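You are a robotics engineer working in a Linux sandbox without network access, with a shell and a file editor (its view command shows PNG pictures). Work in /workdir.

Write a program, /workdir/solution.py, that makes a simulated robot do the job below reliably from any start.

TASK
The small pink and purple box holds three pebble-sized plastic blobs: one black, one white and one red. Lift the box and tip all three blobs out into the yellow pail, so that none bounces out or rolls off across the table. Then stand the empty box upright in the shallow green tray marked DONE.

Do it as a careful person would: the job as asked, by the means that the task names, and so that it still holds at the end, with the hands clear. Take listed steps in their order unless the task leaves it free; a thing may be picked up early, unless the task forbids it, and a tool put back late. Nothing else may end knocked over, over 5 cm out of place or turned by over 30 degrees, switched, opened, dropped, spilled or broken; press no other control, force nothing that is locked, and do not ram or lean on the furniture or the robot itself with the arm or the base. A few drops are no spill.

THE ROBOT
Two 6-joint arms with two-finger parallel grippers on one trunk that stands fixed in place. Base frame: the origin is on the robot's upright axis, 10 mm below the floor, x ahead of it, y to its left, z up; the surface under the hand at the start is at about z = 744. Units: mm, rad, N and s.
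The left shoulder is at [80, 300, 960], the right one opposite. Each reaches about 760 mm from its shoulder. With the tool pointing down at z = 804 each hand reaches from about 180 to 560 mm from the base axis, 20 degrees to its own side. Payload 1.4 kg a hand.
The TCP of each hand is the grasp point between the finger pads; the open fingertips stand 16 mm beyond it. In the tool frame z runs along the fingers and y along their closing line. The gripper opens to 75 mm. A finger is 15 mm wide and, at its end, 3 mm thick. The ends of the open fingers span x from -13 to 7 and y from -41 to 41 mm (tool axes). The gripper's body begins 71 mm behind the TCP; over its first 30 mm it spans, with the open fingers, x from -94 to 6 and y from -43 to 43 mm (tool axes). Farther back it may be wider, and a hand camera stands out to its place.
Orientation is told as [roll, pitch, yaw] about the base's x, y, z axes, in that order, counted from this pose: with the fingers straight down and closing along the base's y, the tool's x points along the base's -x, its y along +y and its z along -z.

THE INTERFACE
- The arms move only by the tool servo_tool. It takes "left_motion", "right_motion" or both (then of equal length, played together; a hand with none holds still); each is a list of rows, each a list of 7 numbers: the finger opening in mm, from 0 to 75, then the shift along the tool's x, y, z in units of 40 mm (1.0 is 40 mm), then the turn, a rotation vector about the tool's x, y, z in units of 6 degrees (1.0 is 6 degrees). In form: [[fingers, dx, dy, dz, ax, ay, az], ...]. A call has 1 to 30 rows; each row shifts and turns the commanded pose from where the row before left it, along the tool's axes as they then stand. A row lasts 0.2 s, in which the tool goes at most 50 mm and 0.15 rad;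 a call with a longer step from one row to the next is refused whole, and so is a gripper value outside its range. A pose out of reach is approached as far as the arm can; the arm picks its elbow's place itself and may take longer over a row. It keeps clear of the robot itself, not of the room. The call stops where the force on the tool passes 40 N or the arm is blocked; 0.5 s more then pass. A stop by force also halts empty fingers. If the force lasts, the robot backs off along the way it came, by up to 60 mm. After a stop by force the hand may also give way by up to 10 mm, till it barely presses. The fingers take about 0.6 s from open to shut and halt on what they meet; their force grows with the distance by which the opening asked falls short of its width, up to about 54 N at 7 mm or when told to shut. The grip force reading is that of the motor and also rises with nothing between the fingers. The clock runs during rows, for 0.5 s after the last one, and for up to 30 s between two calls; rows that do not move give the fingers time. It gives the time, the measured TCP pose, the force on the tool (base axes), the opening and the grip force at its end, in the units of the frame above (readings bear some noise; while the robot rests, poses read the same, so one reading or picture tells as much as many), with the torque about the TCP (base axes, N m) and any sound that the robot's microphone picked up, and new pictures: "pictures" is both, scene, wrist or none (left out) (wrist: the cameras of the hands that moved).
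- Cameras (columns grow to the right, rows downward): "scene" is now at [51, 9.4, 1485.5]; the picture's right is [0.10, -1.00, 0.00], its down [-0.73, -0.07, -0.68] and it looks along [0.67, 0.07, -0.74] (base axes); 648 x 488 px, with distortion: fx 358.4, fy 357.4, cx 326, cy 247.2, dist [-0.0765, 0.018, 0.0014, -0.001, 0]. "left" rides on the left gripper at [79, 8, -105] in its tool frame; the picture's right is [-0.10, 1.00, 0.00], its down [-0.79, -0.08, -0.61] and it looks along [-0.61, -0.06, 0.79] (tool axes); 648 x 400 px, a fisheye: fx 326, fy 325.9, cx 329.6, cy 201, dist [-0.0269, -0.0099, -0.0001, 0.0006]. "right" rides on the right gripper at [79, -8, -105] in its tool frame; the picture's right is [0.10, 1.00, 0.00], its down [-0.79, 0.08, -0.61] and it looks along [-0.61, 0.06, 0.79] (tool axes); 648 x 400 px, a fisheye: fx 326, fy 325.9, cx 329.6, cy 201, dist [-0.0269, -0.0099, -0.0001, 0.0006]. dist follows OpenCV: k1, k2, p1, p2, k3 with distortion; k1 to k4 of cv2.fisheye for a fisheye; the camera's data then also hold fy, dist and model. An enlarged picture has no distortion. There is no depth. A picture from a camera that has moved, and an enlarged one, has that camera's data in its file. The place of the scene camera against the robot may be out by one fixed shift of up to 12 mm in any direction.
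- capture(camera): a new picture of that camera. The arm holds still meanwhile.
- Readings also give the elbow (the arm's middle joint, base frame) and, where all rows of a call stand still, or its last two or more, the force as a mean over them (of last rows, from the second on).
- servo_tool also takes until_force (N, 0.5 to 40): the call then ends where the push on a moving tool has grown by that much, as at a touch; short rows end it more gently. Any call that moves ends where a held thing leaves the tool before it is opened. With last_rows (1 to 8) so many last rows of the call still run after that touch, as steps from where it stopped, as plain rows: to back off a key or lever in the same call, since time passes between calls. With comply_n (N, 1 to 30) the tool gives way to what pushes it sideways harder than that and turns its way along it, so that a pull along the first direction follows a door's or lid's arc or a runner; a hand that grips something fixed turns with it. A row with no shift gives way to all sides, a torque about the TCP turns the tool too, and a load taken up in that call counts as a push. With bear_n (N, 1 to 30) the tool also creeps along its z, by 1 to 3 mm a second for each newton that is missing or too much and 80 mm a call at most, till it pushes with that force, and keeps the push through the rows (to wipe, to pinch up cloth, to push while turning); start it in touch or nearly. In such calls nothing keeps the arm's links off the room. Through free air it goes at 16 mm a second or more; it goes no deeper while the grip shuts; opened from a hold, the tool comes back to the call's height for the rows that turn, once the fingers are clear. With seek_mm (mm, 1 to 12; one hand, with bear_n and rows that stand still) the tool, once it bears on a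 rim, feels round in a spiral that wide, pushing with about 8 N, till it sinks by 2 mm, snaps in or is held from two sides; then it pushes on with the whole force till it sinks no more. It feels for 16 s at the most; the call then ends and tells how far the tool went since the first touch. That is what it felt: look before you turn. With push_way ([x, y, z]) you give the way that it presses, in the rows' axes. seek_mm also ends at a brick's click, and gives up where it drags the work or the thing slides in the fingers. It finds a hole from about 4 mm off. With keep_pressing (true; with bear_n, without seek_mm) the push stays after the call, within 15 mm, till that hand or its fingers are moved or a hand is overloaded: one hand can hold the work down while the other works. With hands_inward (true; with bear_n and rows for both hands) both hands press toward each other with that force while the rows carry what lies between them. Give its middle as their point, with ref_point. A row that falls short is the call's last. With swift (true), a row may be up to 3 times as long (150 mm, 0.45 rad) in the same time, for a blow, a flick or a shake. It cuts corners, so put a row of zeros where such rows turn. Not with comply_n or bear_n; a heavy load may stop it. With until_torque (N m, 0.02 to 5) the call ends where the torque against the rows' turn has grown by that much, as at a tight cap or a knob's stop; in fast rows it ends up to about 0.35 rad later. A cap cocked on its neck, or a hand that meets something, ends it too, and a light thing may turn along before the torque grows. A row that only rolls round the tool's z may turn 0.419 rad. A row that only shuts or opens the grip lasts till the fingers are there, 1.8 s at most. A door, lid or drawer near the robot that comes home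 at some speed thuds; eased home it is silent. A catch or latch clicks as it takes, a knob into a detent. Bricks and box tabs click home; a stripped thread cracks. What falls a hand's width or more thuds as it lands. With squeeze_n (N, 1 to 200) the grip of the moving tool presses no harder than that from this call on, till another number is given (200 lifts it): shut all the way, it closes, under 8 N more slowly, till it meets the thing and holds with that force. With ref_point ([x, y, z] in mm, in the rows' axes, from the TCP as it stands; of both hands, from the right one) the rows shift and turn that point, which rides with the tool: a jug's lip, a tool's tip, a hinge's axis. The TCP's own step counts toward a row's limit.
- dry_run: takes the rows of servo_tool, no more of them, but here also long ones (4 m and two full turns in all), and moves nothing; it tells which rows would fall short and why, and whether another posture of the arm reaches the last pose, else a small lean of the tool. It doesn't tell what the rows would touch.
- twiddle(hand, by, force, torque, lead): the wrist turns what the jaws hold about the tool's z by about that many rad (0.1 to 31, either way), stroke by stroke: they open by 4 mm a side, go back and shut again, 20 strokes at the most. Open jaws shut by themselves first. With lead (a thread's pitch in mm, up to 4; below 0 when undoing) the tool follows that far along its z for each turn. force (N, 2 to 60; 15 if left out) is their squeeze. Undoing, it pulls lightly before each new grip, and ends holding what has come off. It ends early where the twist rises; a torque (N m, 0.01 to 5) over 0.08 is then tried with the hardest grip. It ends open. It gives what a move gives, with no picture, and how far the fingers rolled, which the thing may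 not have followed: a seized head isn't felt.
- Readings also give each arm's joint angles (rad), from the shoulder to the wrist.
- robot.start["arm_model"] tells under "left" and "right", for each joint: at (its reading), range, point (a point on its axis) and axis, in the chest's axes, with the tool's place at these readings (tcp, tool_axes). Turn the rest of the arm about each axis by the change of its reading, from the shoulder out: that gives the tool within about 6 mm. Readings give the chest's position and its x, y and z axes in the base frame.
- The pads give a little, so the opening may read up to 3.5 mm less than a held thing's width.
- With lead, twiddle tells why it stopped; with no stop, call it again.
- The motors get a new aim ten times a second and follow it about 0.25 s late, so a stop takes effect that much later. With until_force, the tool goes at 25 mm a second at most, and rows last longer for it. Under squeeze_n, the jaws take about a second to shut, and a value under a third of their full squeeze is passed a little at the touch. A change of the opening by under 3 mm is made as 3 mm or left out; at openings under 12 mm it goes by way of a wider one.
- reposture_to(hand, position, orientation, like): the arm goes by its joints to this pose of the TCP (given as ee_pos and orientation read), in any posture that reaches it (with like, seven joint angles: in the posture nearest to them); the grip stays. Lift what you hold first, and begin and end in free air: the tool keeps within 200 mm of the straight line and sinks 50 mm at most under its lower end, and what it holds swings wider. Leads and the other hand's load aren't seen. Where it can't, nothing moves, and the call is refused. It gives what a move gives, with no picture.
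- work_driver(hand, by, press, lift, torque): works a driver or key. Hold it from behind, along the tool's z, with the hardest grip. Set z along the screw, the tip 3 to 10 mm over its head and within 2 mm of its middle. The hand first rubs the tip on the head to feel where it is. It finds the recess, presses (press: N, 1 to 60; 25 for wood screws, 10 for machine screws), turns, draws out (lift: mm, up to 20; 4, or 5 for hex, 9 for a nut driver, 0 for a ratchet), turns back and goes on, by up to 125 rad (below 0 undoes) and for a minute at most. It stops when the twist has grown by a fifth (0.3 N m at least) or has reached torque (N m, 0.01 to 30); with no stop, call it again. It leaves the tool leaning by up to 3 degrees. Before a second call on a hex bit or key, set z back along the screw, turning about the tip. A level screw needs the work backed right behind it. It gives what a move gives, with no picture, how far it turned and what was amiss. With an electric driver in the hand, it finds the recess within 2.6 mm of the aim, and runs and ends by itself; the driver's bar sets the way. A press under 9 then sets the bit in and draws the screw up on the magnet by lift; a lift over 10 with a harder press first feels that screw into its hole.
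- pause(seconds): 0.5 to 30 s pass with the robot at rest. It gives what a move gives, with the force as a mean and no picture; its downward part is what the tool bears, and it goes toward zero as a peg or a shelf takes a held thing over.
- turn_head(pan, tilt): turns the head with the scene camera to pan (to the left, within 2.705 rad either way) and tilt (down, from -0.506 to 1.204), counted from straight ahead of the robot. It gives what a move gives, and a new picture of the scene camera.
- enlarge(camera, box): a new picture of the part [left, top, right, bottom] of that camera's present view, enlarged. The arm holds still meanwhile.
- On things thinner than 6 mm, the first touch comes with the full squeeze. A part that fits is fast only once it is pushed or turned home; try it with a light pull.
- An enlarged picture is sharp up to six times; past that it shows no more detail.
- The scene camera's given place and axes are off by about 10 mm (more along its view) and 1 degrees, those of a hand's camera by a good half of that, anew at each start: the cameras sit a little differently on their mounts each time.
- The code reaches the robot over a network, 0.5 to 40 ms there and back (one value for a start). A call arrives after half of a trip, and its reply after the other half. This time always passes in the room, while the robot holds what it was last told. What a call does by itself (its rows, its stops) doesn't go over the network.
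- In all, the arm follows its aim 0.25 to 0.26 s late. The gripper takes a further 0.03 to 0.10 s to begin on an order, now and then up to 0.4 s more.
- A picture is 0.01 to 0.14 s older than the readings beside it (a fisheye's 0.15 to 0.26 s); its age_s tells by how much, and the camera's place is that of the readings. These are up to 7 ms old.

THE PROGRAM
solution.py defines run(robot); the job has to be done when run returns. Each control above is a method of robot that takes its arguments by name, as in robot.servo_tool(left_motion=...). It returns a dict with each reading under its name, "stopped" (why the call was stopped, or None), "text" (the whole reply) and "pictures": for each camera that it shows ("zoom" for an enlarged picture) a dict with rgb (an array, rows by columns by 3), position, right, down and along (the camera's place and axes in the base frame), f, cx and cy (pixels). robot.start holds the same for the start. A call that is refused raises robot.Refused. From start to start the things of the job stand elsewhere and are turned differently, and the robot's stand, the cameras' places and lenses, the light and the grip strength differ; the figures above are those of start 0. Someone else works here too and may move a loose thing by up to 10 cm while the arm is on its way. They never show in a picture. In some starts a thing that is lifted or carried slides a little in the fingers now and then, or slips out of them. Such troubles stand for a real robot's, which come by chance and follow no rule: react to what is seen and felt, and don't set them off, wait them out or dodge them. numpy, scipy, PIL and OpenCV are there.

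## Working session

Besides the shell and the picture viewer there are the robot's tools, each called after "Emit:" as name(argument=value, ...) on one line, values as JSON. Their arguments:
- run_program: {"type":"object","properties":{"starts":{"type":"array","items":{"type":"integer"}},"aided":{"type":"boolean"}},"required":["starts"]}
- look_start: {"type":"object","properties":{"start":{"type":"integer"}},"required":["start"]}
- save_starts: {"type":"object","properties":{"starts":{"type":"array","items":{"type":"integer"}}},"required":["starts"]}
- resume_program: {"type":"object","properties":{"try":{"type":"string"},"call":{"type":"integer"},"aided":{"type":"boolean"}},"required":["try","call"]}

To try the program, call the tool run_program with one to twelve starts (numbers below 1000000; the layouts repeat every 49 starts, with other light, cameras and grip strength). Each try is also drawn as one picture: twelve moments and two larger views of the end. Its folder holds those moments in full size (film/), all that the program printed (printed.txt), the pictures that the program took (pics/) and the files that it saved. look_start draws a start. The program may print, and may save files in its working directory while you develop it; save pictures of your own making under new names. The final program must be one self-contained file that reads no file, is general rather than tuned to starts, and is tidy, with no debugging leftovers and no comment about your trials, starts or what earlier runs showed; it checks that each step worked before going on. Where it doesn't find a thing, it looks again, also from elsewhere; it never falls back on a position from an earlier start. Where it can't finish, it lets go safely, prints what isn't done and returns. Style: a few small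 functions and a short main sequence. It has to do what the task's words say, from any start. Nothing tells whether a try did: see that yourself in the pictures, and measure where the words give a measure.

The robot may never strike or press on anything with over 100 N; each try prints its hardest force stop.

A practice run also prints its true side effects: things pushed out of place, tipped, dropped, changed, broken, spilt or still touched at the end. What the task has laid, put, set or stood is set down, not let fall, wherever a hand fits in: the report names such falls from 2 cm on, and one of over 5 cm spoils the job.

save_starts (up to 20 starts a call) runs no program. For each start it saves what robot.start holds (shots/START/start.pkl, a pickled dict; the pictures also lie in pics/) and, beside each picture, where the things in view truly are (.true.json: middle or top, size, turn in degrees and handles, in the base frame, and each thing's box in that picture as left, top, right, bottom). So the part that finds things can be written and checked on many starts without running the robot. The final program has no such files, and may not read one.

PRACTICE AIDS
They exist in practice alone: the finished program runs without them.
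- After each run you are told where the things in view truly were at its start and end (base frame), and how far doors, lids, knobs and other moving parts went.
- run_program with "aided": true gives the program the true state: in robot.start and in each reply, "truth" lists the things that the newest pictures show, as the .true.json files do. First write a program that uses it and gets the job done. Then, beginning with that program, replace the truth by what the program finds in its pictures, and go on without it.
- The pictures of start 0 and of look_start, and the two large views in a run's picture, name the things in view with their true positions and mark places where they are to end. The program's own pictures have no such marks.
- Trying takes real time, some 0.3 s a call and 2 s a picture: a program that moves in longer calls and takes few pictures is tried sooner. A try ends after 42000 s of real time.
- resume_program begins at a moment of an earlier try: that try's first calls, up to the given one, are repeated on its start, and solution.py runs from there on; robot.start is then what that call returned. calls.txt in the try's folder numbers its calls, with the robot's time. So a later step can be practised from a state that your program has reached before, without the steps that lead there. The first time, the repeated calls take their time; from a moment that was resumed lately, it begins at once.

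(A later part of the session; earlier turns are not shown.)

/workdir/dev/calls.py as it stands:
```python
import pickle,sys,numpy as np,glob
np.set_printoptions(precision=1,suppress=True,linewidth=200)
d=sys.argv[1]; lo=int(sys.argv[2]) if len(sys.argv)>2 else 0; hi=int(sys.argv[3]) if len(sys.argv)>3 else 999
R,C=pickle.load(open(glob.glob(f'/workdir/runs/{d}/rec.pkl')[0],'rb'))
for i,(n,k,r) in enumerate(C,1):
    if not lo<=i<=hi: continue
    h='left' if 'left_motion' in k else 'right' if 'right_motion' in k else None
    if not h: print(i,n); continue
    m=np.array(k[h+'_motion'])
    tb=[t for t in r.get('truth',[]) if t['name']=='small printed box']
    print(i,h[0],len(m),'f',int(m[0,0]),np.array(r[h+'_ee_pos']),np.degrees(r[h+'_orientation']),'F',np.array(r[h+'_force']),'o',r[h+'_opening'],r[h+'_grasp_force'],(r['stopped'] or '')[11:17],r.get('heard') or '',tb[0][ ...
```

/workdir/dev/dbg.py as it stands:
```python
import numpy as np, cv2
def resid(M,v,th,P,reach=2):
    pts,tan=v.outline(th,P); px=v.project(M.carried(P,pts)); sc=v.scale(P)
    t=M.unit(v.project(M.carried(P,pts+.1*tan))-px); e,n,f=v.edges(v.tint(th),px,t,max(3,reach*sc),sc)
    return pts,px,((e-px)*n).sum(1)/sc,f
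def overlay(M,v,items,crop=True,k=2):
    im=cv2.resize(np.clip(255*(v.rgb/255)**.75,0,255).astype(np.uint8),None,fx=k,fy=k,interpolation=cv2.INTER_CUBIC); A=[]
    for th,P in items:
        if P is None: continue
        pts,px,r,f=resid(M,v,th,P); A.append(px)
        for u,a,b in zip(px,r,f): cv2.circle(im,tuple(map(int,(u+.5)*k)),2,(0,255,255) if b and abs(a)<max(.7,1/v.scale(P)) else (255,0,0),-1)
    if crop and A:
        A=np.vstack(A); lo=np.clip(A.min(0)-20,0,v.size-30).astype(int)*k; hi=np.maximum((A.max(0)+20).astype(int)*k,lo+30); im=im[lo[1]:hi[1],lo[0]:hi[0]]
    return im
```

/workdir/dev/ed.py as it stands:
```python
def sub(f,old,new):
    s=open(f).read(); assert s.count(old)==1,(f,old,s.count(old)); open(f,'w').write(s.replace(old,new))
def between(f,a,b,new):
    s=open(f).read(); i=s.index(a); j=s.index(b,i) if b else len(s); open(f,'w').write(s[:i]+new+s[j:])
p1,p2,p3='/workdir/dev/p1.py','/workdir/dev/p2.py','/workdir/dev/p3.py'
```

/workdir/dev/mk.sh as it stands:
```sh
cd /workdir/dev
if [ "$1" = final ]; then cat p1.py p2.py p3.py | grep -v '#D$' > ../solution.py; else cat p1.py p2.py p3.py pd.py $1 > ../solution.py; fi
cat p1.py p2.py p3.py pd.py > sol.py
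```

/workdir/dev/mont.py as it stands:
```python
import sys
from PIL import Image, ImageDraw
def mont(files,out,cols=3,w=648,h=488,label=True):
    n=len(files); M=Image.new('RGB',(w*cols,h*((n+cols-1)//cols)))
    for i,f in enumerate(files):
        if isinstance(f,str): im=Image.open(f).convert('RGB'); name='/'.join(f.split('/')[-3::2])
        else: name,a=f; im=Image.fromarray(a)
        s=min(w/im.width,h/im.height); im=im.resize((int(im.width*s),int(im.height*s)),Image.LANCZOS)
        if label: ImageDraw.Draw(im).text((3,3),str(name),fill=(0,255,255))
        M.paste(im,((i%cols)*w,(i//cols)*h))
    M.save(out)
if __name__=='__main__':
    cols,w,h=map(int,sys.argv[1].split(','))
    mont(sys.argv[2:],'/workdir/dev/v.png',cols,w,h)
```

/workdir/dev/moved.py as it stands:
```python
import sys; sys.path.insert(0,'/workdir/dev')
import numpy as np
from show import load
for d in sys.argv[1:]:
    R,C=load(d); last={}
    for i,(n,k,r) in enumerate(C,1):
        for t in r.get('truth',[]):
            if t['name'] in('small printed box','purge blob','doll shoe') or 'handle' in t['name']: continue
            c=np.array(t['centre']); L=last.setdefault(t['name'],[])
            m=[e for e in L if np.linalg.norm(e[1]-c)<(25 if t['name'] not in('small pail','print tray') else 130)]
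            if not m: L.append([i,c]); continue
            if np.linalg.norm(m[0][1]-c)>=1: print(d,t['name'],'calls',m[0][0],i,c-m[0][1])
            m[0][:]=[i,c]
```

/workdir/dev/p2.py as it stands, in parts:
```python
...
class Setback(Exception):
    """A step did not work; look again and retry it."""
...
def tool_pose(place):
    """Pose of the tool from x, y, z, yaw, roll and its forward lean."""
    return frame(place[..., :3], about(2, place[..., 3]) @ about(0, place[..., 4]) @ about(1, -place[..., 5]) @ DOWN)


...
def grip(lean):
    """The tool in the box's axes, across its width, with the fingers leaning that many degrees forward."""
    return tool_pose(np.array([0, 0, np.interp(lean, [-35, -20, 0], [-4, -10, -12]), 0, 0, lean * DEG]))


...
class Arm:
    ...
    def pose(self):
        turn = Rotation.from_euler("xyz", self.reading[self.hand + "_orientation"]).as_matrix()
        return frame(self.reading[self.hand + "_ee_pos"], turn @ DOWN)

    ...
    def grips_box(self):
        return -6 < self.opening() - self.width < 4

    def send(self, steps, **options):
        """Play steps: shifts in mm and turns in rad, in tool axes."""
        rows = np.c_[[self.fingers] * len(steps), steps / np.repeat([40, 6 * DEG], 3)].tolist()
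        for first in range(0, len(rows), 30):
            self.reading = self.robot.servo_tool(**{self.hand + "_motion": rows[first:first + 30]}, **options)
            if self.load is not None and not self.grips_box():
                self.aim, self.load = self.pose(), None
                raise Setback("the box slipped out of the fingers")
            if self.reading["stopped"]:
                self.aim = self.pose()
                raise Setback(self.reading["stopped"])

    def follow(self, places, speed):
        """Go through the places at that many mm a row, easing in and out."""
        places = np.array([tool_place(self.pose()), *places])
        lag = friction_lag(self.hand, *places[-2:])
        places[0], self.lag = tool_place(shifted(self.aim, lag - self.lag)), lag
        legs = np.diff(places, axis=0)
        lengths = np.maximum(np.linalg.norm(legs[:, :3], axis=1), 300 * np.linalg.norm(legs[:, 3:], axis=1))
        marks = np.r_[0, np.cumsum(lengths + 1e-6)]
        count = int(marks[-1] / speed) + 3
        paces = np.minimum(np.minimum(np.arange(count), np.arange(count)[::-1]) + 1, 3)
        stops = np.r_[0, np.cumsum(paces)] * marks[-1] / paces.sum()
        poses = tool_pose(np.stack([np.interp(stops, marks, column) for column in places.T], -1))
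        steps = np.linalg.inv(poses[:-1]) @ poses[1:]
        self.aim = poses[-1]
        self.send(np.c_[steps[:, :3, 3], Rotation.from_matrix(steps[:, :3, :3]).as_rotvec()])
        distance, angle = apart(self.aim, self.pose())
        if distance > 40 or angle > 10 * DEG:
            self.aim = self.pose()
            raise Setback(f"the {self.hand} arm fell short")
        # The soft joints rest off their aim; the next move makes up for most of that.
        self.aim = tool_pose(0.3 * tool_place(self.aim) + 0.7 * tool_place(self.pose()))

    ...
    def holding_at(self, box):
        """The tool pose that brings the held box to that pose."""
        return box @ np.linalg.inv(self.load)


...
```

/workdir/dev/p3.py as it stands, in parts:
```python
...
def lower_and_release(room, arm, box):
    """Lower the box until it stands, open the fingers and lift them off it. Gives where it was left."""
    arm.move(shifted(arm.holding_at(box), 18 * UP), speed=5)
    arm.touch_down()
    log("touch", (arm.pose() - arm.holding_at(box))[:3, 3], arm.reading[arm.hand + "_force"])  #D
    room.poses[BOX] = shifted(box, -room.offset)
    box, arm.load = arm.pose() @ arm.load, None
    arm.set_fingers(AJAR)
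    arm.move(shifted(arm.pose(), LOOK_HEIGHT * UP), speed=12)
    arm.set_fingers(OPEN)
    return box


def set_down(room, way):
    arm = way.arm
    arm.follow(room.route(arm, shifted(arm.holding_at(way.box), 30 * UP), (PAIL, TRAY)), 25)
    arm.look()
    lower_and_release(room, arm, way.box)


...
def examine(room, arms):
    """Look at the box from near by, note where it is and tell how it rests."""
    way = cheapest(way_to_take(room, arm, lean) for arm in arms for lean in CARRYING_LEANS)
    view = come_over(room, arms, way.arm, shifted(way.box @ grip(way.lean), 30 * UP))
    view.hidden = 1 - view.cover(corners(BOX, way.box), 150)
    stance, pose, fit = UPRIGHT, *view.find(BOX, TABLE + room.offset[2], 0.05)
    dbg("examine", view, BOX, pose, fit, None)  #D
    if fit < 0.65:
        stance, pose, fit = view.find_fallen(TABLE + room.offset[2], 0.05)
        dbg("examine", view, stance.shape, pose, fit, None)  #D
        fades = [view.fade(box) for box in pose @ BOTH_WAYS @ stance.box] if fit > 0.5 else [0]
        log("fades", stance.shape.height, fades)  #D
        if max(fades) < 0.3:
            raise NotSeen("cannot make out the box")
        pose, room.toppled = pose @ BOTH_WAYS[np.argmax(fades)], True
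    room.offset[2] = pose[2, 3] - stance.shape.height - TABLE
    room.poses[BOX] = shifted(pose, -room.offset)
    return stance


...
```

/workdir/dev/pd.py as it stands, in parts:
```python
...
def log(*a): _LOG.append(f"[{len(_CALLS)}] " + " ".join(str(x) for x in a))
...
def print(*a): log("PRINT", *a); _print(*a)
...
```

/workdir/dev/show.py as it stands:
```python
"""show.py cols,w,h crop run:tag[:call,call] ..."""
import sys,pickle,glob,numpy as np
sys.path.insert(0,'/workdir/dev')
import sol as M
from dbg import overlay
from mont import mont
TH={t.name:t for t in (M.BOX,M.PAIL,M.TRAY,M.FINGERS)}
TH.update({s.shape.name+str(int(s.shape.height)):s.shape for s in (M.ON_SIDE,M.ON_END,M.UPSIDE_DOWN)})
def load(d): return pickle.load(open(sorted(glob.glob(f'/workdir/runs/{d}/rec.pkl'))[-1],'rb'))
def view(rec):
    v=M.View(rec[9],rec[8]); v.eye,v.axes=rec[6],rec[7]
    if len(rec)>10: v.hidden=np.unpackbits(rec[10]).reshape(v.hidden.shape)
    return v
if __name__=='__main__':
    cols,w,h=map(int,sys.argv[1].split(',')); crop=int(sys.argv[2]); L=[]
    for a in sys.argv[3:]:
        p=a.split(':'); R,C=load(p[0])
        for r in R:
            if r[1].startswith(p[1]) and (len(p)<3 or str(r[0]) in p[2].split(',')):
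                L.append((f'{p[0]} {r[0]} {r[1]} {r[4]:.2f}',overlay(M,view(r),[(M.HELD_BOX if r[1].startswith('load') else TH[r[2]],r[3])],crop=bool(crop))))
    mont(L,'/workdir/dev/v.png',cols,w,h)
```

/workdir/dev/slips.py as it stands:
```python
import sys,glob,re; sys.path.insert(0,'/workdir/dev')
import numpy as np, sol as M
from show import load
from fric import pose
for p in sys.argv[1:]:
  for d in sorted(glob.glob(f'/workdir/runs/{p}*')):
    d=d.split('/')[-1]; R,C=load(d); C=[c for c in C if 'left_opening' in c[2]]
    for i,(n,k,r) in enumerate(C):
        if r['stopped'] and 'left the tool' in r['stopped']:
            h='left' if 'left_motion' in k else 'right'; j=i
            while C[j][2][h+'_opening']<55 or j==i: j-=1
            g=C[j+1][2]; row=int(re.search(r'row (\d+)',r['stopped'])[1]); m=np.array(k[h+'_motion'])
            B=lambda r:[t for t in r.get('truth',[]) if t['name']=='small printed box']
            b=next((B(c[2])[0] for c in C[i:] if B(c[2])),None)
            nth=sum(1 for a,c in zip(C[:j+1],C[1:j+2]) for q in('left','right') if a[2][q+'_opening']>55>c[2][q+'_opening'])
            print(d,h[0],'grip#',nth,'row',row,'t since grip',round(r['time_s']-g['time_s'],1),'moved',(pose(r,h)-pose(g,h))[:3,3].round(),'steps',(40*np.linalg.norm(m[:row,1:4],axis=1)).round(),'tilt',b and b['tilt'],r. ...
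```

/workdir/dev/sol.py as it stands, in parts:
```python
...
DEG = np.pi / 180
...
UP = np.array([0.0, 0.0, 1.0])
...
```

View /workdir/runs/021_start312/film.png

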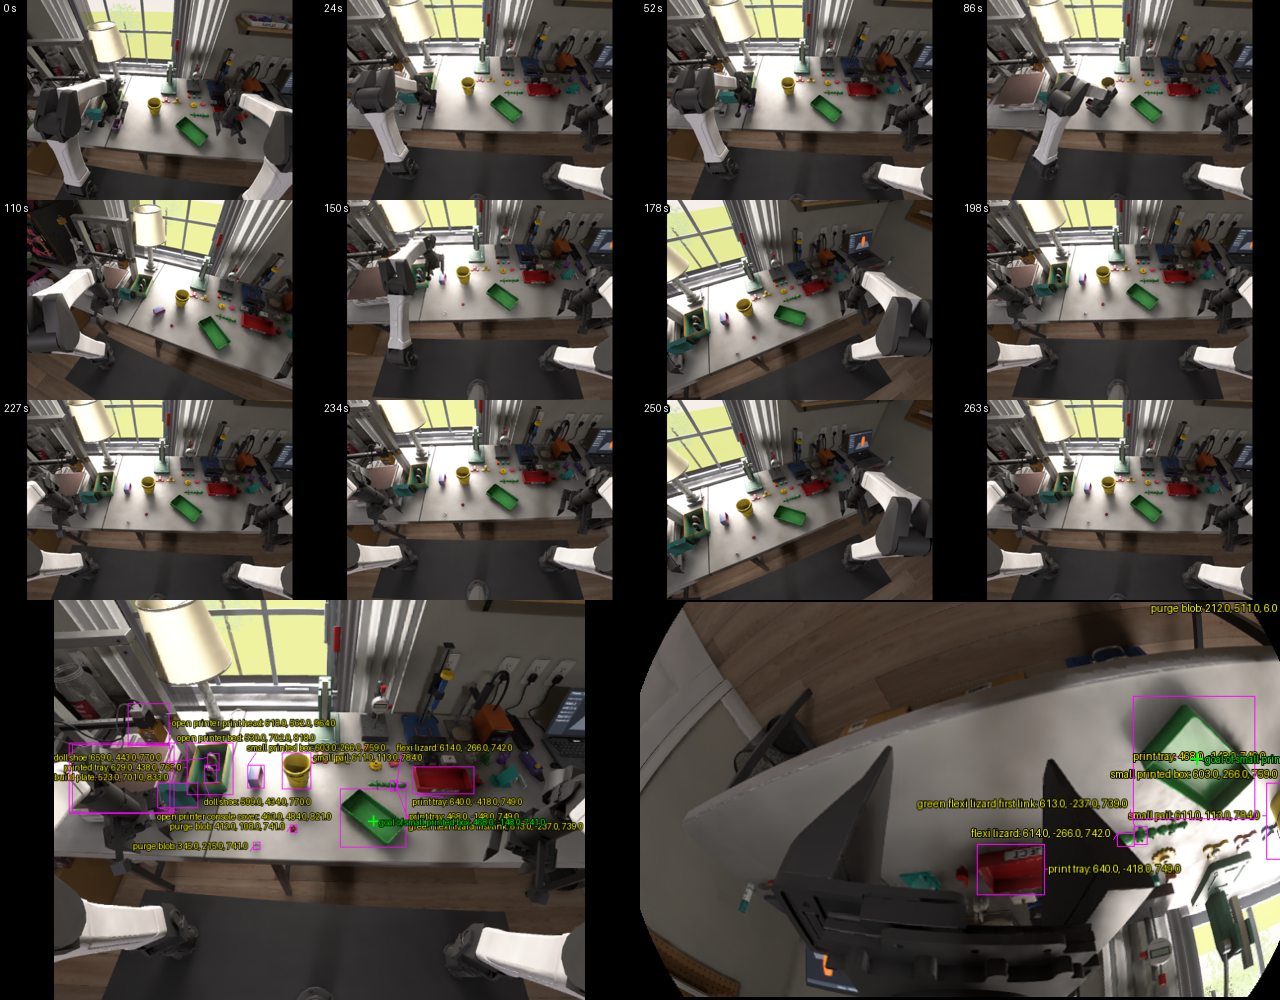

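```bash
cd /workdir/dev; python calls.py 021_start312 48 57; python - <<'E'
import sys; sys.path.insert(0,'.')
from show import load
import numpy as np
np.set_printoptions(precision=1,suppress=True,linewidth=200)
R,C=load('021_start312')
print(C[53][2]['text'][:900])
for i in range(50,60): print(i+1,C[i][2].get('time_s'),[(t['name'][:9],t['centre'],t.get('tilt')) for t in C[i][2].get('truth',[]) if t['name'] in('small pail','small printed box')])
E
python slips.py 01 02 | sed 's/steps \[.*\] tilt/tilt/' | cut -c1-150
```

```text
48 l 1 f 75 [478.8 210.2 801.2] [  -0.9   29.7 -119.6] F [-3.7  3.4  2. ] o 75.0 0.1   [477.0, 213.0, 753.0]
49 l 7 f 75 [478.8 210.  763.2] [  -2.4   29.7 -120.3] F [-3.3  2.2  1.3] o 75.0 0.0   [477.0, 213.0, 753.0]
50 l 5 f 0 [481.  209.1 762.3] [  -1.9   29.9 -119.9] F [-1.   2.1  2.2] o 49.7 21.4   [476.0, 213.0, 753.0]
51 l 7 f 0 [480.4 210.  784.5] [  -3.7   29.8 -120.8] F [-0.9  1.2 -3.1] o 49.7 21.6   [475.0, 213.0, 774.0]
52 l 1 f 0 [480.4 210.  784.5] [  -3.7   29.8 -120.8] F [ 0.3  0.4 -2.6] o 49.7 21.4   [475.0, 213.0, 774.0]
53 capture
54 l 30 f 0 [533.6 141.8 902. ] [  0.  -28.1 -31.9] F [ 4.6 -2.8  1.3] o 12.1 0.1 row 30 thud, thud [470.0, 223.0, 759.0]
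55 l 5 f 27 [533.7 142.4 901.4] [ -0.1 -28.  -31.8] F [ 2.  -1.3  0.1] o 27.1 0.1   [470.0, 223.0, 759.0]
56 l 12 f 27 [252.5 400.9 944.6] [ 0.3 -6.1 25.7] F [-0.4 -1.3 -1.4] o 27.1 0.0   [470.0, 223.0, 759.0]
57 l 5 f 75 [252.1 400.  944.5] [ 0.2 -6.  25.6] F [ 2.5  0.9 -0.2] o 75.0 0.0   [470.0, 223.0, 759.0]
time_s: 100.2
left_ee_pos: [533.6, 141.8, 902.0]
left_orientation: [0.0, -0.49, -0.557]
left_force: [4.6, -2.8, 1.3]
left_wrist_torque: [-0.02, 0.1, 0.0]
left_opening: 12.1
left_grasp_force: 0.1
left_joint angles: [0.302, 0.641, 0.0, 1.316, 0.709, 1.452, -0.227]
left_elbow: [229.9, 247.0, 1172.1]
right_ee_pos: [255.2, -402.3, 940.0]
right_orientation: [-0.003, -0.11, -0.454]
right_force: [-0.1, 0.2, -0.1]
right_wrist_torque: [-0.01, -0.01, -0.02]
right_opening: 75.0
right_grasp_force: 0.2
right_joint angles: [-0.478, -0.12, 0.0, 2.084, 1.066, 1.571, -0.023]
right_elbow: [50.1, -294.9, 1221.9]
left joints allow a turn about the tool's z of: [1.745, -2.269]
chest position: [0.0, -0.0, 959.8]
chest axes: [[1.0, 0.0, 0.0], [0.0, 1.0, 0.0], [0.0, 0.0, 1.0]]
head pan, tilt: [0.051, 0.977]
heard: thud, thud
stopped in row 30 (left hand): the held thing left the tool; the commanded pose is now t
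51 90.5 [('small pri', [475.0, 213.0, 774.0], 2), ('small pai', [607.0, 114.0, 784.0], 0)]
52 91.2 [('small pri', [475.0, 213.0, 774.0], 2), ('small pai', [607.0, 114.0, 784.0], 0)]
53 None [('small pri', [475.0, 213.0, 774.0], 2), ('small pai', [607.0, 114.0, 784.0], 0)]
54 100.2 [('small pri', [470.0, 223.0, 759.0], 90), ('small pai', [611.0, 113.0, 784.0], 0)]
55 101.9 [('small pri', [470.0, 223.0, 759.0], 90), ('small pai', [611.0, 113.0, 784.0], 0)]
56 104.8 [('small pri', [470.0, 223.0, 759.0], 90), ('small pai', [611.0, 113.0, 784.0], 0)]
57 106.8 [('small pri', [470.0, 223.0, 759.0], 90), ('small pai', [611.0, 113.0, 784.0], 0)]
58 107.8 [('small pri', [470.0, 223.0, 759.0], 90), ('small pai', [611.0, 113.0, 784.0], 0)]
59 110.0 [('small pri', [470.0, 223.0, 759.0], 90), ('small pai', [611.0, 113.0, 784.0], 0)]
60 112.5 [('small pri', [470.0, 223.0, 759.0], 90), ('small pai', [611.0, 113.0, 784.0], 0)]
012_start15 l grip# 1 row 5 t since grip 6.2 moved [-23. -38.  51.] tilt 0 None
012_start8 l grip# 1 row 4 t since grip 5.8 moved [-6.  0. 72.] tilt 0 None
012_start8 r grip# 4 row 6 t since grip 6.1 moved [-50.  -9.  52.] tilt 0 None
013_start23 r grip# 3 row 4 t since grip 4.6 moved [ 6. -8. 51.] tilt 0 None
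013_start31 r grip# 4 row 5 t since grip 6.0 moved [-7. -6. 54.] tilt 0 None
014_start18 l grip# 2 row 30 t since grip 56.3 moved [ -73. -171.  159.] tilt 90 thud
014_start24 l grip# 2 row 5 t since grip 6.1 moved [ -0.   1. 100.] tilt 0 None
014_start45 r grip# 3 row 5 t since grip 5.8 moved [-38. -43.  56.] tilt 0 None
014_start45 r grip# 4 row 9 t since grip 6.0 moved [ -65. -144.   59.] tilt 0 None
016_start18 l grip# 3 row 17 t since grip 9.1 moved [-37.  70.   6.] tilt 0 None
017_start18 l grip# 2 row 9 t since grip 3.5 moved [ 0.  0. 49.] tilt 90 None
018_start19 l grip# 2 row 7 t since grip 5.8 moved [-28.   9.  44.] tilt 0 None
018_start27 l grip# 3 row 7 t since grip 2.7 moved [ 2. -1. 28.] tilt 0 None
018_start30 l grip# 1 row 21 t since grip 7.8 moved [ -43. -106.   39.] tilt 0 None
018_start33 r grip# 2 row 11 t since grip 6.1 moved [-49. -12.  61.] tilt 0 None
019_start145 l grip# 4 row 11 t since grip 6.3 moved [-62.  16.  57.] tilt 0 None
019_start146 r grip# 4 row 6 t since grip 5.4 moved [ 17. -67.  54.] tilt 0 None
021_start312 l grip# 3 row 30 t since grip 11.6 moved [ 53. -67. 140.] tilt 90 thud, thud
021_start323 l grip# 2 row 9 t since grip 5.5 moved [-17.   2.  46.] tilt 0 None
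021_start367 l grip# 1 row 6 t since grip 5.0 moved [-25. -14.  83.] tilt 0 None
```

```bash
cd /workdir/dev; python moved.py 021_start367 | cut -c1-200; python calls.py 021_start367 5 24; python sum.py 021 | cut -c1-190 | grep -v "cannot make out"; grep "take \|route" ../runs/021_start367/log.txt | head
```

```text
021_start367 small pail calls 9 10 [ 3. -5.  0.]
021_start367 small pail calls 25 26 [ 3. -2.  0.]
021_start367 small pail calls 26 27 [ 2. -1.  0.]
021_start367 small pail calls 27 28 [ 1. -1.  0.]
021_start367 small pail calls 71 72 [-1.  1.  0.]
5 l 15 f 75 [528.4 276.6 830.5] [ -0.3 -30.6   1.5] F [0.8 0.1 2.1] o 75.1 0.0   [526.0, 275.0, 749.0]
6 l 1 f 75 [528.1 276.3 829.5] [ -0.3 -30.5   1.5] F [0.3 0.3 1.6] o 75.1 0.0   [526.0, 275.0, 749.0]
7 l 5 f 75 [527.9 273.6 792.6] [ -0.3 -30.8  -1.3] F [-0.5  0.1  1.8] o 75.1 0.2   [526.0, 275.0, 749.0]
8 l 1 f 75 [527.9 273.6 792.6] [ -0.3 -30.8  -1.3] F [-0.6  0.7  1.3] o 75.1 0.0   [526.0, 275.0, 749.0]
9 l 5 f 64 [526.9 273.7 790.9] [ -0.3 -30.8  -1.3] F [0.  1.1 1.3] o 64.0 0.0   [526.0, 275.0, 749.0]
10 l 7 f 64 [526.9 272.2 758.4] [ -0.9 -31.   -1.7] F [0.3 0.2 2.1] o 64.0 0.3   [526.0, 275.0, 749.0]
11 l 5 f 0 [525.8 271.1 755.7] [ -1.4 -31.1  -1.8] F [ 0.6 -0.1  2.9] o 49.4 20.9   [526.0, 270.0, 749.0]
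12 l 7 f 0 [521.6 270.6 775.1] [ -1.6 -29.2  -2.1] F [ 2.2 -0.2 -3.8] o 49.4 20.6   [521.0, 270.0, 750.0]
13 l 1 f 0 [521.4 270.7 775. ] [ -1.6 -29.2  -2.1] F [ 0.2  0.6 -2.1] o 49.4 20.1   [521.0, 270.0, 750.0]
14 capture
15 l 19 f 0 [500.8 257.5 838.6] [ -1.5 -29.9   4.6] F [ 2.3  0.3 -1.4] o 37.8 0.1 row 6   [526.0, 270.0, 749.0]
16 l 5 f 52 [500.6 257.8 838.2] [ -1.5 -29.9   4.7] F [ 0.7  0.1 -0.3] o 52.7 0.1   [526.0, 270.0, 749.0]
17 l 11 f 52 [251.5 398.9 946.2] [ 0.  -5.7 26. ] F [ 1.9  0.2 -1. ] o 52.7 0.0   [526.0, 270.0, 749.0]
18 l 5 f 75 [251.2 398.8 947.3] [ 0.1 -6.  26. ] F [ 2.6 -1.1  0.3] o 74.8 0.1   [526.0, 270.0, 749.0]
19 turn_head
20 capture
21 l 14 f 75 [530.8 271.6 831.5] [  0.4 -30.9  -6.1] F [0.2 0.2 2.2] o 74.8 0.2   [526.0, 270.0, 749.0]
22 l 1 f 75 [530.8 271.6 831.5] [  0.4 -30.9  -6.1] F [-0.1  0.9  1.9] o 74.8 0.0   [526.0, 270.0, 749.0]
23 l 5 f 75 [529.  266.2 795.9] [ -1.2 -31.   -9.3] F [-0.6 -0.4  2.9] o 74.8 0.1   [526.0, 270.0, 749.0]
24 l 1 f 75 [528.5 265.3 795.6] [ -1.2 -31.   -9.3] F [-0.2  0.2  1.5] o 74.8 0.1   [526.0, 270.0, 749.0]
021_start197: l20/0.2 l20/0.2 l-30/0.9 r10/0.1 r10/0.1 | fit box 0.81 pail 0.71 tray 0.97 mount 0.75 0.93 | touch 9.3 -0.2 1.5 | route 1.0
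   true lip [19 -8  6] [29 -1 16] zmin 6 max tilt 123.0 thuds [115.]
021_start301: l20/0.5 l-25/1.4 l10/0.1 | fit box 1.00 pail 0.71 tray 0.86 mount 0.94 0.95 | touch 2.6 -0.8 2.9 | route 0.6
   true lip [20 -2 10] [26  5 21] zmin 9 max tilt 122.0 thuds [106.]
021_start312: l20/0.2 l20/0.2 l20/0.5 l-30/0.9 | fit box 0.79 pail 9.00 tray 9.00 mount 0.92 0.77 | touch 0.2 0.9 23.4 | route 0.2
    [17] load1 box [447.6 345.1 769.6] fit=0.78 d=[  1.7   0.5 -20.7] r=[-0.1 -0.6 -0.5]
    [54] PRINT Setback: the box slipped out of the fingers
    [120] PRINT Not sure: the box fell over before it was seen empty, so blobs may lie outside the pail.
    [120] PRINT Not done: the blobs are not all in the pail, and the box is not in the tray.
    [122] PRINT Not sure: something small has come to lie on the table; a blob may be outside the pail.
021_start323: l20/0.2 l-30/0.9 l-30/0.9 r10/0.1 r20/0.3 r20/0.4 | fit box 0.48 pail 0.64 tray 1.00 mount 0.88 0.94 | touch 1.2 3.9 -0.7 3. | route 0.6
   true lip [14 -1  7] [22  2 17] zmin 6 max tilt 119.0 thuds [108.]
    [35] PRINT Setback: the box slipped out of the fingers
    [96] PRINT Setback: the box is not where it was
    [113] load1 box [533.2 -77.1 772.4] fit=0.96 d=[ -0.7   2.  -19. ] r=[ 0.8 -1.1 -1.2]
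021_start334: l30/1.0 l-30/0.9 r10/0.1 r30/0.7 | fit box 0.24 pail 0.58 tray 0.88 mount 0.98 0.94 | touch 6.1 4.2 2.1 | route 0.6
   true lip [16  1  8] [20  3 17] zmin 7 max tilt 121.0 thuds [109.]
    [76] PRINT Setback: the box is not where it was
021_start345: l20/0.3 l20/0.3 l-30/0.9 r10/0.1 r20/0.3 | fit box 0.79 pail 0.61 tray 0.87 mount 0.94 0.92 | touch 0.4 10.2 1.5 | route 0.3
   true lip [21  0 10] [24  2 16] zmin 9 max tilt 122.0 thuds [108.]
021_start356: l20/0.5 l-30/0.9 r30/0.9 l30/1.4 r30/0.8 r30/0.8 | fit box 0.21 pail 0.77 tray 0.91 mount 0.92 1.00 | touch 3.9 0.8 1.2 0.2 1.8 | route 0.8
   true lip [18 -2 11] [21  2 17] zmin 10 max tilt 120.0 thuds []
    [78] PRINT Setback: the box is not where it was
    [110] load1 box [424.2  19.9 779.1] fit=0.82 d=[  3.2   0.3 -22.1] r=[ 0.3 -1.2 -0.5]
021_start367: l30/21.1 l30/4.3 l-30/1.0 r10/0.1 | fit box 0.87 pail 0.66 tray 0.99 mount 0.96 0.96 | touch 0.8 17.5 2.5 | route 0.7
   true lip [18 -1 10] [23  0 17] zmin 9 max tilt 119.0 thuds [107.]
    [13] load1 box [521.7 270.8 772.2] fit=0.86 d=[  0.1  -0.2 -14.8] r=[-0.4 -1.  -0.8]
    [15] PRINT Setback: the box slipped out of the fingers
    [101] load1 box [395.6 -58.3 802. ] fit=0.97 d=[ -1.4   0.9 -25.6] r=[-2.2 -7.2 -0.5]
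[4] take left 30 21.1 direct 356.8 relay 22.8
[4] route left 0.0 0.0 120.0 0.5 0.7 0.0
[14] route left -60.0 60.0 70.0 0.5 0.7 0.5
[20] take left 30 4.3 direct 361.3 relay 6.0
[20] route left 120.0 -60.0 70.0 0.9 0.7 0.1
[32] route left -120.0 60.0 35.0 0.5 0.7 0.7
[41] take left -30 1.0 direct 1.0 relay 1.8
[41] route left -60.0 60.0 0.0 0.9 0.7 0.0
[52] route left -180.0 0.0 0.0 0.5 0.2 0.3
[80] route left -120.0 -60.0 0.0 0.9 0.7 0.0
```

```bash
cd /workdir/dev; cat > rel.py <<'E'
"""true height and tilt of the box just before each release"""
import sys,glob,re; sys.path.insert(0,'/workdir/dev')
import numpy as np
from show import load
for p in sys.argv[1:]:
  for d in sorted(glob.glob(f'/workdir/runs/{p}*')):
    d=d.split('/')[-1]; R,C=load(d); out=[]
    B=lambda i:next((t for t in C[i][2].get('truth',[]) if t['name']=='small printed box'),None)
    for l in open(f'/workdir/runs/{d}/log.txt'):
        if '] touch' in l:
            i=int(l[1:l.index(']')]); a,b=B(i-1),B(i+1); res=float(l.split('[')[2].split(']')[0].split()[2])
            if a and b and (abs(res)>8 or a['centre'][2]-b['centre'][2]>3 or a['tilt']>6): out.append((i,res,a['centre'][2]-b['centre'][2],a['tilt']))
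    if out: print(d,out)
E
python rel.py 018 019 02; python calls.py 021_start367 78 88; grep "^\[\(79\|8[0-9]\)\]" ../runs/021_start367/log.txt | cut -c1-140
```

```text
018_start19 [(79, 8.8, 1.0, 2)]
018_start22 [(73, 6.1, 4.0, 1)]
018_start27 [(42, 2.4, 3.0, 7), (104, -7.3, 4.0, 7)]
018_start33 [(18, 0.9, 4.0, 5), (80, -3.0, 4.0, 3)]
018_start34 [(29, 1.2, 4.0, 2)]
018_start35 [(65, 8.2, 1.0, 1)]
019_start139 [(23, 1.8, 6.0, 3)]
019_start140 [(76, -8.9, 0.0, 0), (95, 5.9, 4.0, 6)]
019_start145 [(132, 2.7, 4.0, 4)]
020_start140 [(26, 7.9, 5.0, 7), (73, -14.4, 5.0, 8)]
020_start145 [(21, 4.6, 4.0, 2), (102, 10.7, 5.0, 4)]
020_start197 [(44, 9.5, 0.0, 1)]
020_start216 [(22, -1.2, 4.0, 6), (72, 4.3, 4.0, 5)]
020_start219 [(20, 0.2, 4.0, 5), (70, 2.0, 4.0, 4)]
021_start197 [(24, 9.3, 4.0, 3)]
021_start301 [(19, 2.6, 5.0, 3), (69, -0.8, 4.0, 5)]
021_start312 [(75, 23.4, 14.0, 86)]
021_start334 [(19, 6.1, 4.0, 4)]
021_start345 [(72, 10.2, 3.0, 5)]
021_start367 [(85, 17.5, 3.0, 4)]
78 l 25 f 0 [540.6 185.9 928.4] [  1.1 -38.3 -14.1] F [-9.4  2.  -2.6] o 49.4 21.0   [553.0, 184.0, 912.0]
79 l 1 f 0 [540.7 186.4 928.9] [  1.  -38.3 -14. ] F [-4.4  0.5 -1.6] o 49.4 21.0   [553.0, 184.0, 912.0]
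80 capture
81 l 27 f 0 [463.3 -10.7 799.9] [ 0.1 31.8 74.5] F [-10.7   2.7   1.5] o 49.4 21.3   [460.0, -20.0, 763.0]
82 l 1 f 0 [463.8 -11.1 800.4] [-0.1 31.8 74.5] F [-6.2  1.7  1.1] o 49.4 20.9   [460.0, -20.0, 764.0]
83 l 5 f 0 [464.5  -9.  790.7] [-0.2 30.8 75.1] F [-0.6  1.   1.6] o 49.4 20.4   [462.0, -18.0, 754.0]
84 l 18 f 0 [468.  -15.7 787.3] [-1.8 33.1 74. ] F [-1.4  1.2  5.5] o 49.4 20.8   [466.0, -26.0, 752.0]
85 l 4 f 0 [467.  -15.9 788.6] [-1.2 32.9 74.4] F [-5.5  1.4  1.3] o 49.4 20.3   [466.0, -25.0, 752.0]
86 l 5 f 64 [468.4 -16.2 790.3] [-1.6 33.3 74.2] F [-0.4 -0.3 -0.8] o 64.5 0.1   [467.0, -25.0, 749.0]
87 l 9 f 64 [463.  -11.7 846.6] [-0.1 33.2 75. ] F [-0.7 -0.3 -2.7] o 64.5 0.0   [465.0, -25.0, 749.0]
88 l 5 f 75 [463.  -11.8 846.7] [-0.1 33.3 75. ] F [-0.2  0.6 -2. ] o 75.1 0.1   [465.0, -25.0, 749.0]
[79] empty box [538.8 186.5 920.3] fit=1.00 
[79] rough 3.4
[80] ways [('l', 30, 3.3), ('r', 0, 0.2), ('r', 10, 0.0), ('r', 20, 0.2), ('r', 30, 0.4)]
[80] route left -120.0 -60.0 0.0 0.9 0.7 0.0
[82] load0 box [461.9 -19.6 799.2] fit=0.34 d=[0. 0. 0.] r=[0. 0. 0.]
[82] load1 box [461.  -22.7 790.2] fit=0.82 d=[-1.  -3.1 -9. ] r=[-2.3  0.5 -0.4]
[82] load taken
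[85] touch [ 3.9 -7.9 17.5] [-5.5, 1.4, 1.3]
[89] scene box [488.  -25.4 747.4] fit=0.88 d=[ 18.  -10.4 -25.6] r=[-0.  -0.   0.7]
[89] scene pail [612.5 182.1 807.1] fit=0.57 d=[ 20.3   7.5 -27.9] r=[ -0.1  -0.  -11.7]
[89] ways [('l', 30, 3.3), ('r', 0, 0.2), ('r', 10, 0.0), ('r', 20, 0.2), ('r', 30, 0.4)]
[89] take right 10 0.1 direct 0.1 relay 0.6
```

```bash
cd /workdir/dev; python moved.py 021_start323 021_start334 021_start356 | cut -c1-200; python calls.py 021_start323 91 97 | cut -c1-140; python calls.py 021_start334 72 77| cut -c1-140;  python calls.py 021_start356 74 79| cut -c1-140; python show.py 3,640,400 0 021_start323:box:96 021_start334:box:76 021_start356:box:78
```

```text
021_start356 small pail calls 54 55 [1. 1. 0.]
91 l 9 f 64 [469.9 -38.1 860.5] [ 0.3  9.2 75.1] F [-1.2  1.8 -1.2] o 64.0 0.1   [470.0, -36.0, 756.0]
92 l 5 f 75 [469.9 -38.2 860.6] [ 0.3  9.2 75.1] F [-0.2  0.3 -0.2] o 74.9 0.2   [470.0, -36.0, 756.0]
93 capture
94 l 15 f 75 [250.2 399.2 941.8] [ 0.6 -5.9 25.8] F [2.6 0.3 0.6] o 74.9 0.1   [470.0, -36.0, 756.0]
95 r 17 f 75 [469.7 -29.  833.2] [ -0.7 -10.3  68.1] F [-9.5 -5.1 -0.8] o 74.9 0.1   [488.0, -48.0, 756.0]
96 r 1 f 75 [469.7 -28.9 833.3] [ -0.7 -10.4  68.1] F [-4.9 -4.1 -0.4] o 74.9 0.0   [533.0, -77.0, 756.0]
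97 r 17 f 75 [ 253.8 -399.9  939.2] [ -0.4  -5.2 -25.6] F [ 0.5 -0.1 -0.9] o 74.9 0.1   [533.0, -77.0, 756.0]
72 r 18 f 75 [460.1 -15.8 832.8] [ -0.3 -10.6  77.8] F [-5.6 -5.2  0.5] o 74.9 0.0   [455.0, -17.0, 756.0]
73 r 1 f 75 [460.1 -15.7 832.9] [ -0.3 -10.6  77.8] F [-4.3 -3.9  0.2] o 74.9 0.0   [455.0, -17.0, 756.0]
74 r 5 f 75 [453.  -12.8 796. ] [-0.6 -9.9 80.3] F [-8.5 -5.5  0.6] o 74.9 0.0   [514.0, 14.0, 756.0]
75 r 3 f 75 [453.7 -12.6 798.5] [-0.9 -9.6 80.2] F [-5.3 -4.4  0. ] o 74.9 0.1   [514.0, 14.0, 756.0]
76 r 1 f 75 [453.7 -12.6 798.6] [-0.9 -9.6 80.2] F [-4.6 -3.8 -0.3] o 74.9 0.0   [514.0, 14.0, 756.0]
77 r 20 f 75 [ 250.3 -396.   941.5] [ -0.5  -5.8 -25.1] F [ 0.9  1.  -0.3] o 74.9 0.1   [514.0, 14.0, 756.0]
74 r 1 f 75 [451.   64.  840.6] [  0.5 -30.5  44. ] F [-3.2 -4.3 -0.1] o 75.0 0.1   [452.0, 68.0, 761.0]
75 r 5 f 75 [446.2  64.7 800. ] [  2.7 -27.8  43.5] F [-2.3 -2.2  2.1] o 75.0 0.0   [497.0, 155.0, 761.0]
76 r 3 f 75 [447.9  65.5 800.3] [  2.6 -28.   43.4] F [-3.9 -2.8  1. ] o 75.0 0.0   [497.0, 155.0, 761.0]
77 r 3 f 75 [451.2  65.2 803.2] [  2.6 -27.9  43.2] F [-4.2 -3.2  0.1] o 75.0 0.1   [497.0, 155.0, 761.0]
78 r 1 f 75 [451.2  65.2 803.3] [  2.6 -27.9  43.2] F [-3.2 -3.3  0. ] o 75.0 0.1   [497.0, 155.0, 761.0]
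79 r 17 f 75 [ 250.3 -398.   940.4] [ -0.8  -5.8 -25.9] F [-2.4  2.7 -2.4] o 75.0 0.0   [497.0, 155.0, 761.0]
```

View /workdir/dev/v.png

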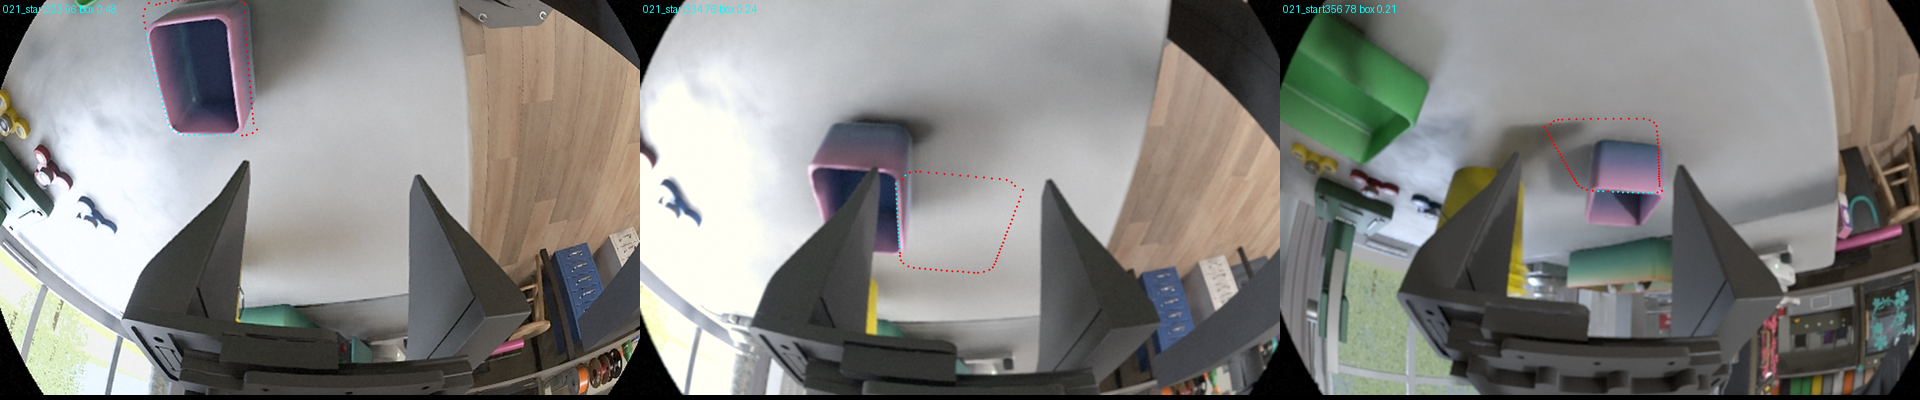

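```bash
cd /workdir/dev; python - <<'E'
from ed import *
sub(p2,'''        for first in range(0, len(rows), 30):
            self.reading = self.robot.servo_tool(**{self.hand + "_motion": rows[first:first + 30]}, **options)
            if self.load is not None and not self.grips_box():
                self.aim, self.load = self.pose(), None
                raise Setback("the box slipped out of the fingers")
            if self.reading["stopped"]:
                self.aim = self.pose()
                raise Setback(self.reading["stopped"])
''','''        self.reading = self.robot.servo_tool(**{self.hand + "_motion": rows}, **options)
        if self.load is not None and not self.grips_box():
            self.aim, self.load = self.pose(), None
            raise Setback("the box slipped out of the fingers")
        if self.reading["stopped"]:
            self.aim = self.pose()
            raise Setback(self.reading["stopped"])
''')
sub(p2,'''        count = int(marks[-1] / speed) + 3
        paces = np.minimum(np.minimum(np.arange(count), np.arange(count)[::-1]) + 1, 3)
''','''        calls = int(marks[-1] / speed / 28) + 1
        rows = np.arange(int(marks[-1] / speed / calls) + 3)
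        paces = np.tile(np.minimum(np.minimum(rows, rows[::-1]) + 1, 3), calls)
''')
sub(p2,'''        self.send(np.c_[steps[:, :3, 3], Rotation.from_matrix(steps[:, :3, :3]).as_rotvec()])
''','''        for part in np.split(steps, calls):
            self.send(np.c_[part[:, :3, 3], Rotation.from_matrix(part[:, :3, :3]).as_rotvec()])
''')
sub(p2,'"""Go through the places at that many mm a row, easing in and out."""','"""Go through the places at that many mm a row. Each call eases in and out."""')
sub(p2,'''    return tool_pose(np.array([0, 0, np.interp(lean, [-35, -20, 0], [-4, -10, -12]), 0, 0, lean * DEG]))
''','''    back, deep = np.interp(lean, [20, 30], [0, 12]), np.interp(lean, [-35, -20, 0], [4, 10, 12])
    return tool_pose(np.array([-back, 0, -deep, 0, 0, lean * DEG]))
''')
sub(p3,'max(fades) < 0.3','max(fades) < 0.18')
sub(p3,'arm.holding_at(box), 18 * UP','arm.holding_at(box), 22 * UP')
sub(p3,'arm.holding_at(way.box), 30 * UP','arm.holding_at(way.box), 36 * UP')
E
sh mk.sh; python - <<'E'
import pickle,glob,numpy as np,cv2
from mont import mont
L=[]
for d in sorted(glob.glob('/workdir/runs/021*')):
    T=pickle.load(open(d+'/tops.pkl','rb')); b0=T[0][1]; top,b,k=T[-1]
    im=np.clip(np.exp(top)-12,0,255).astype(np.uint8); im[(b==0)&(b0>8)]=[255,0,0]
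    L.append((d[-12:],np.ascontiguousarray(im[::-1,::-1])))
mont(L,'v.png',4,480,280)
E
```

```text
(no output)
```

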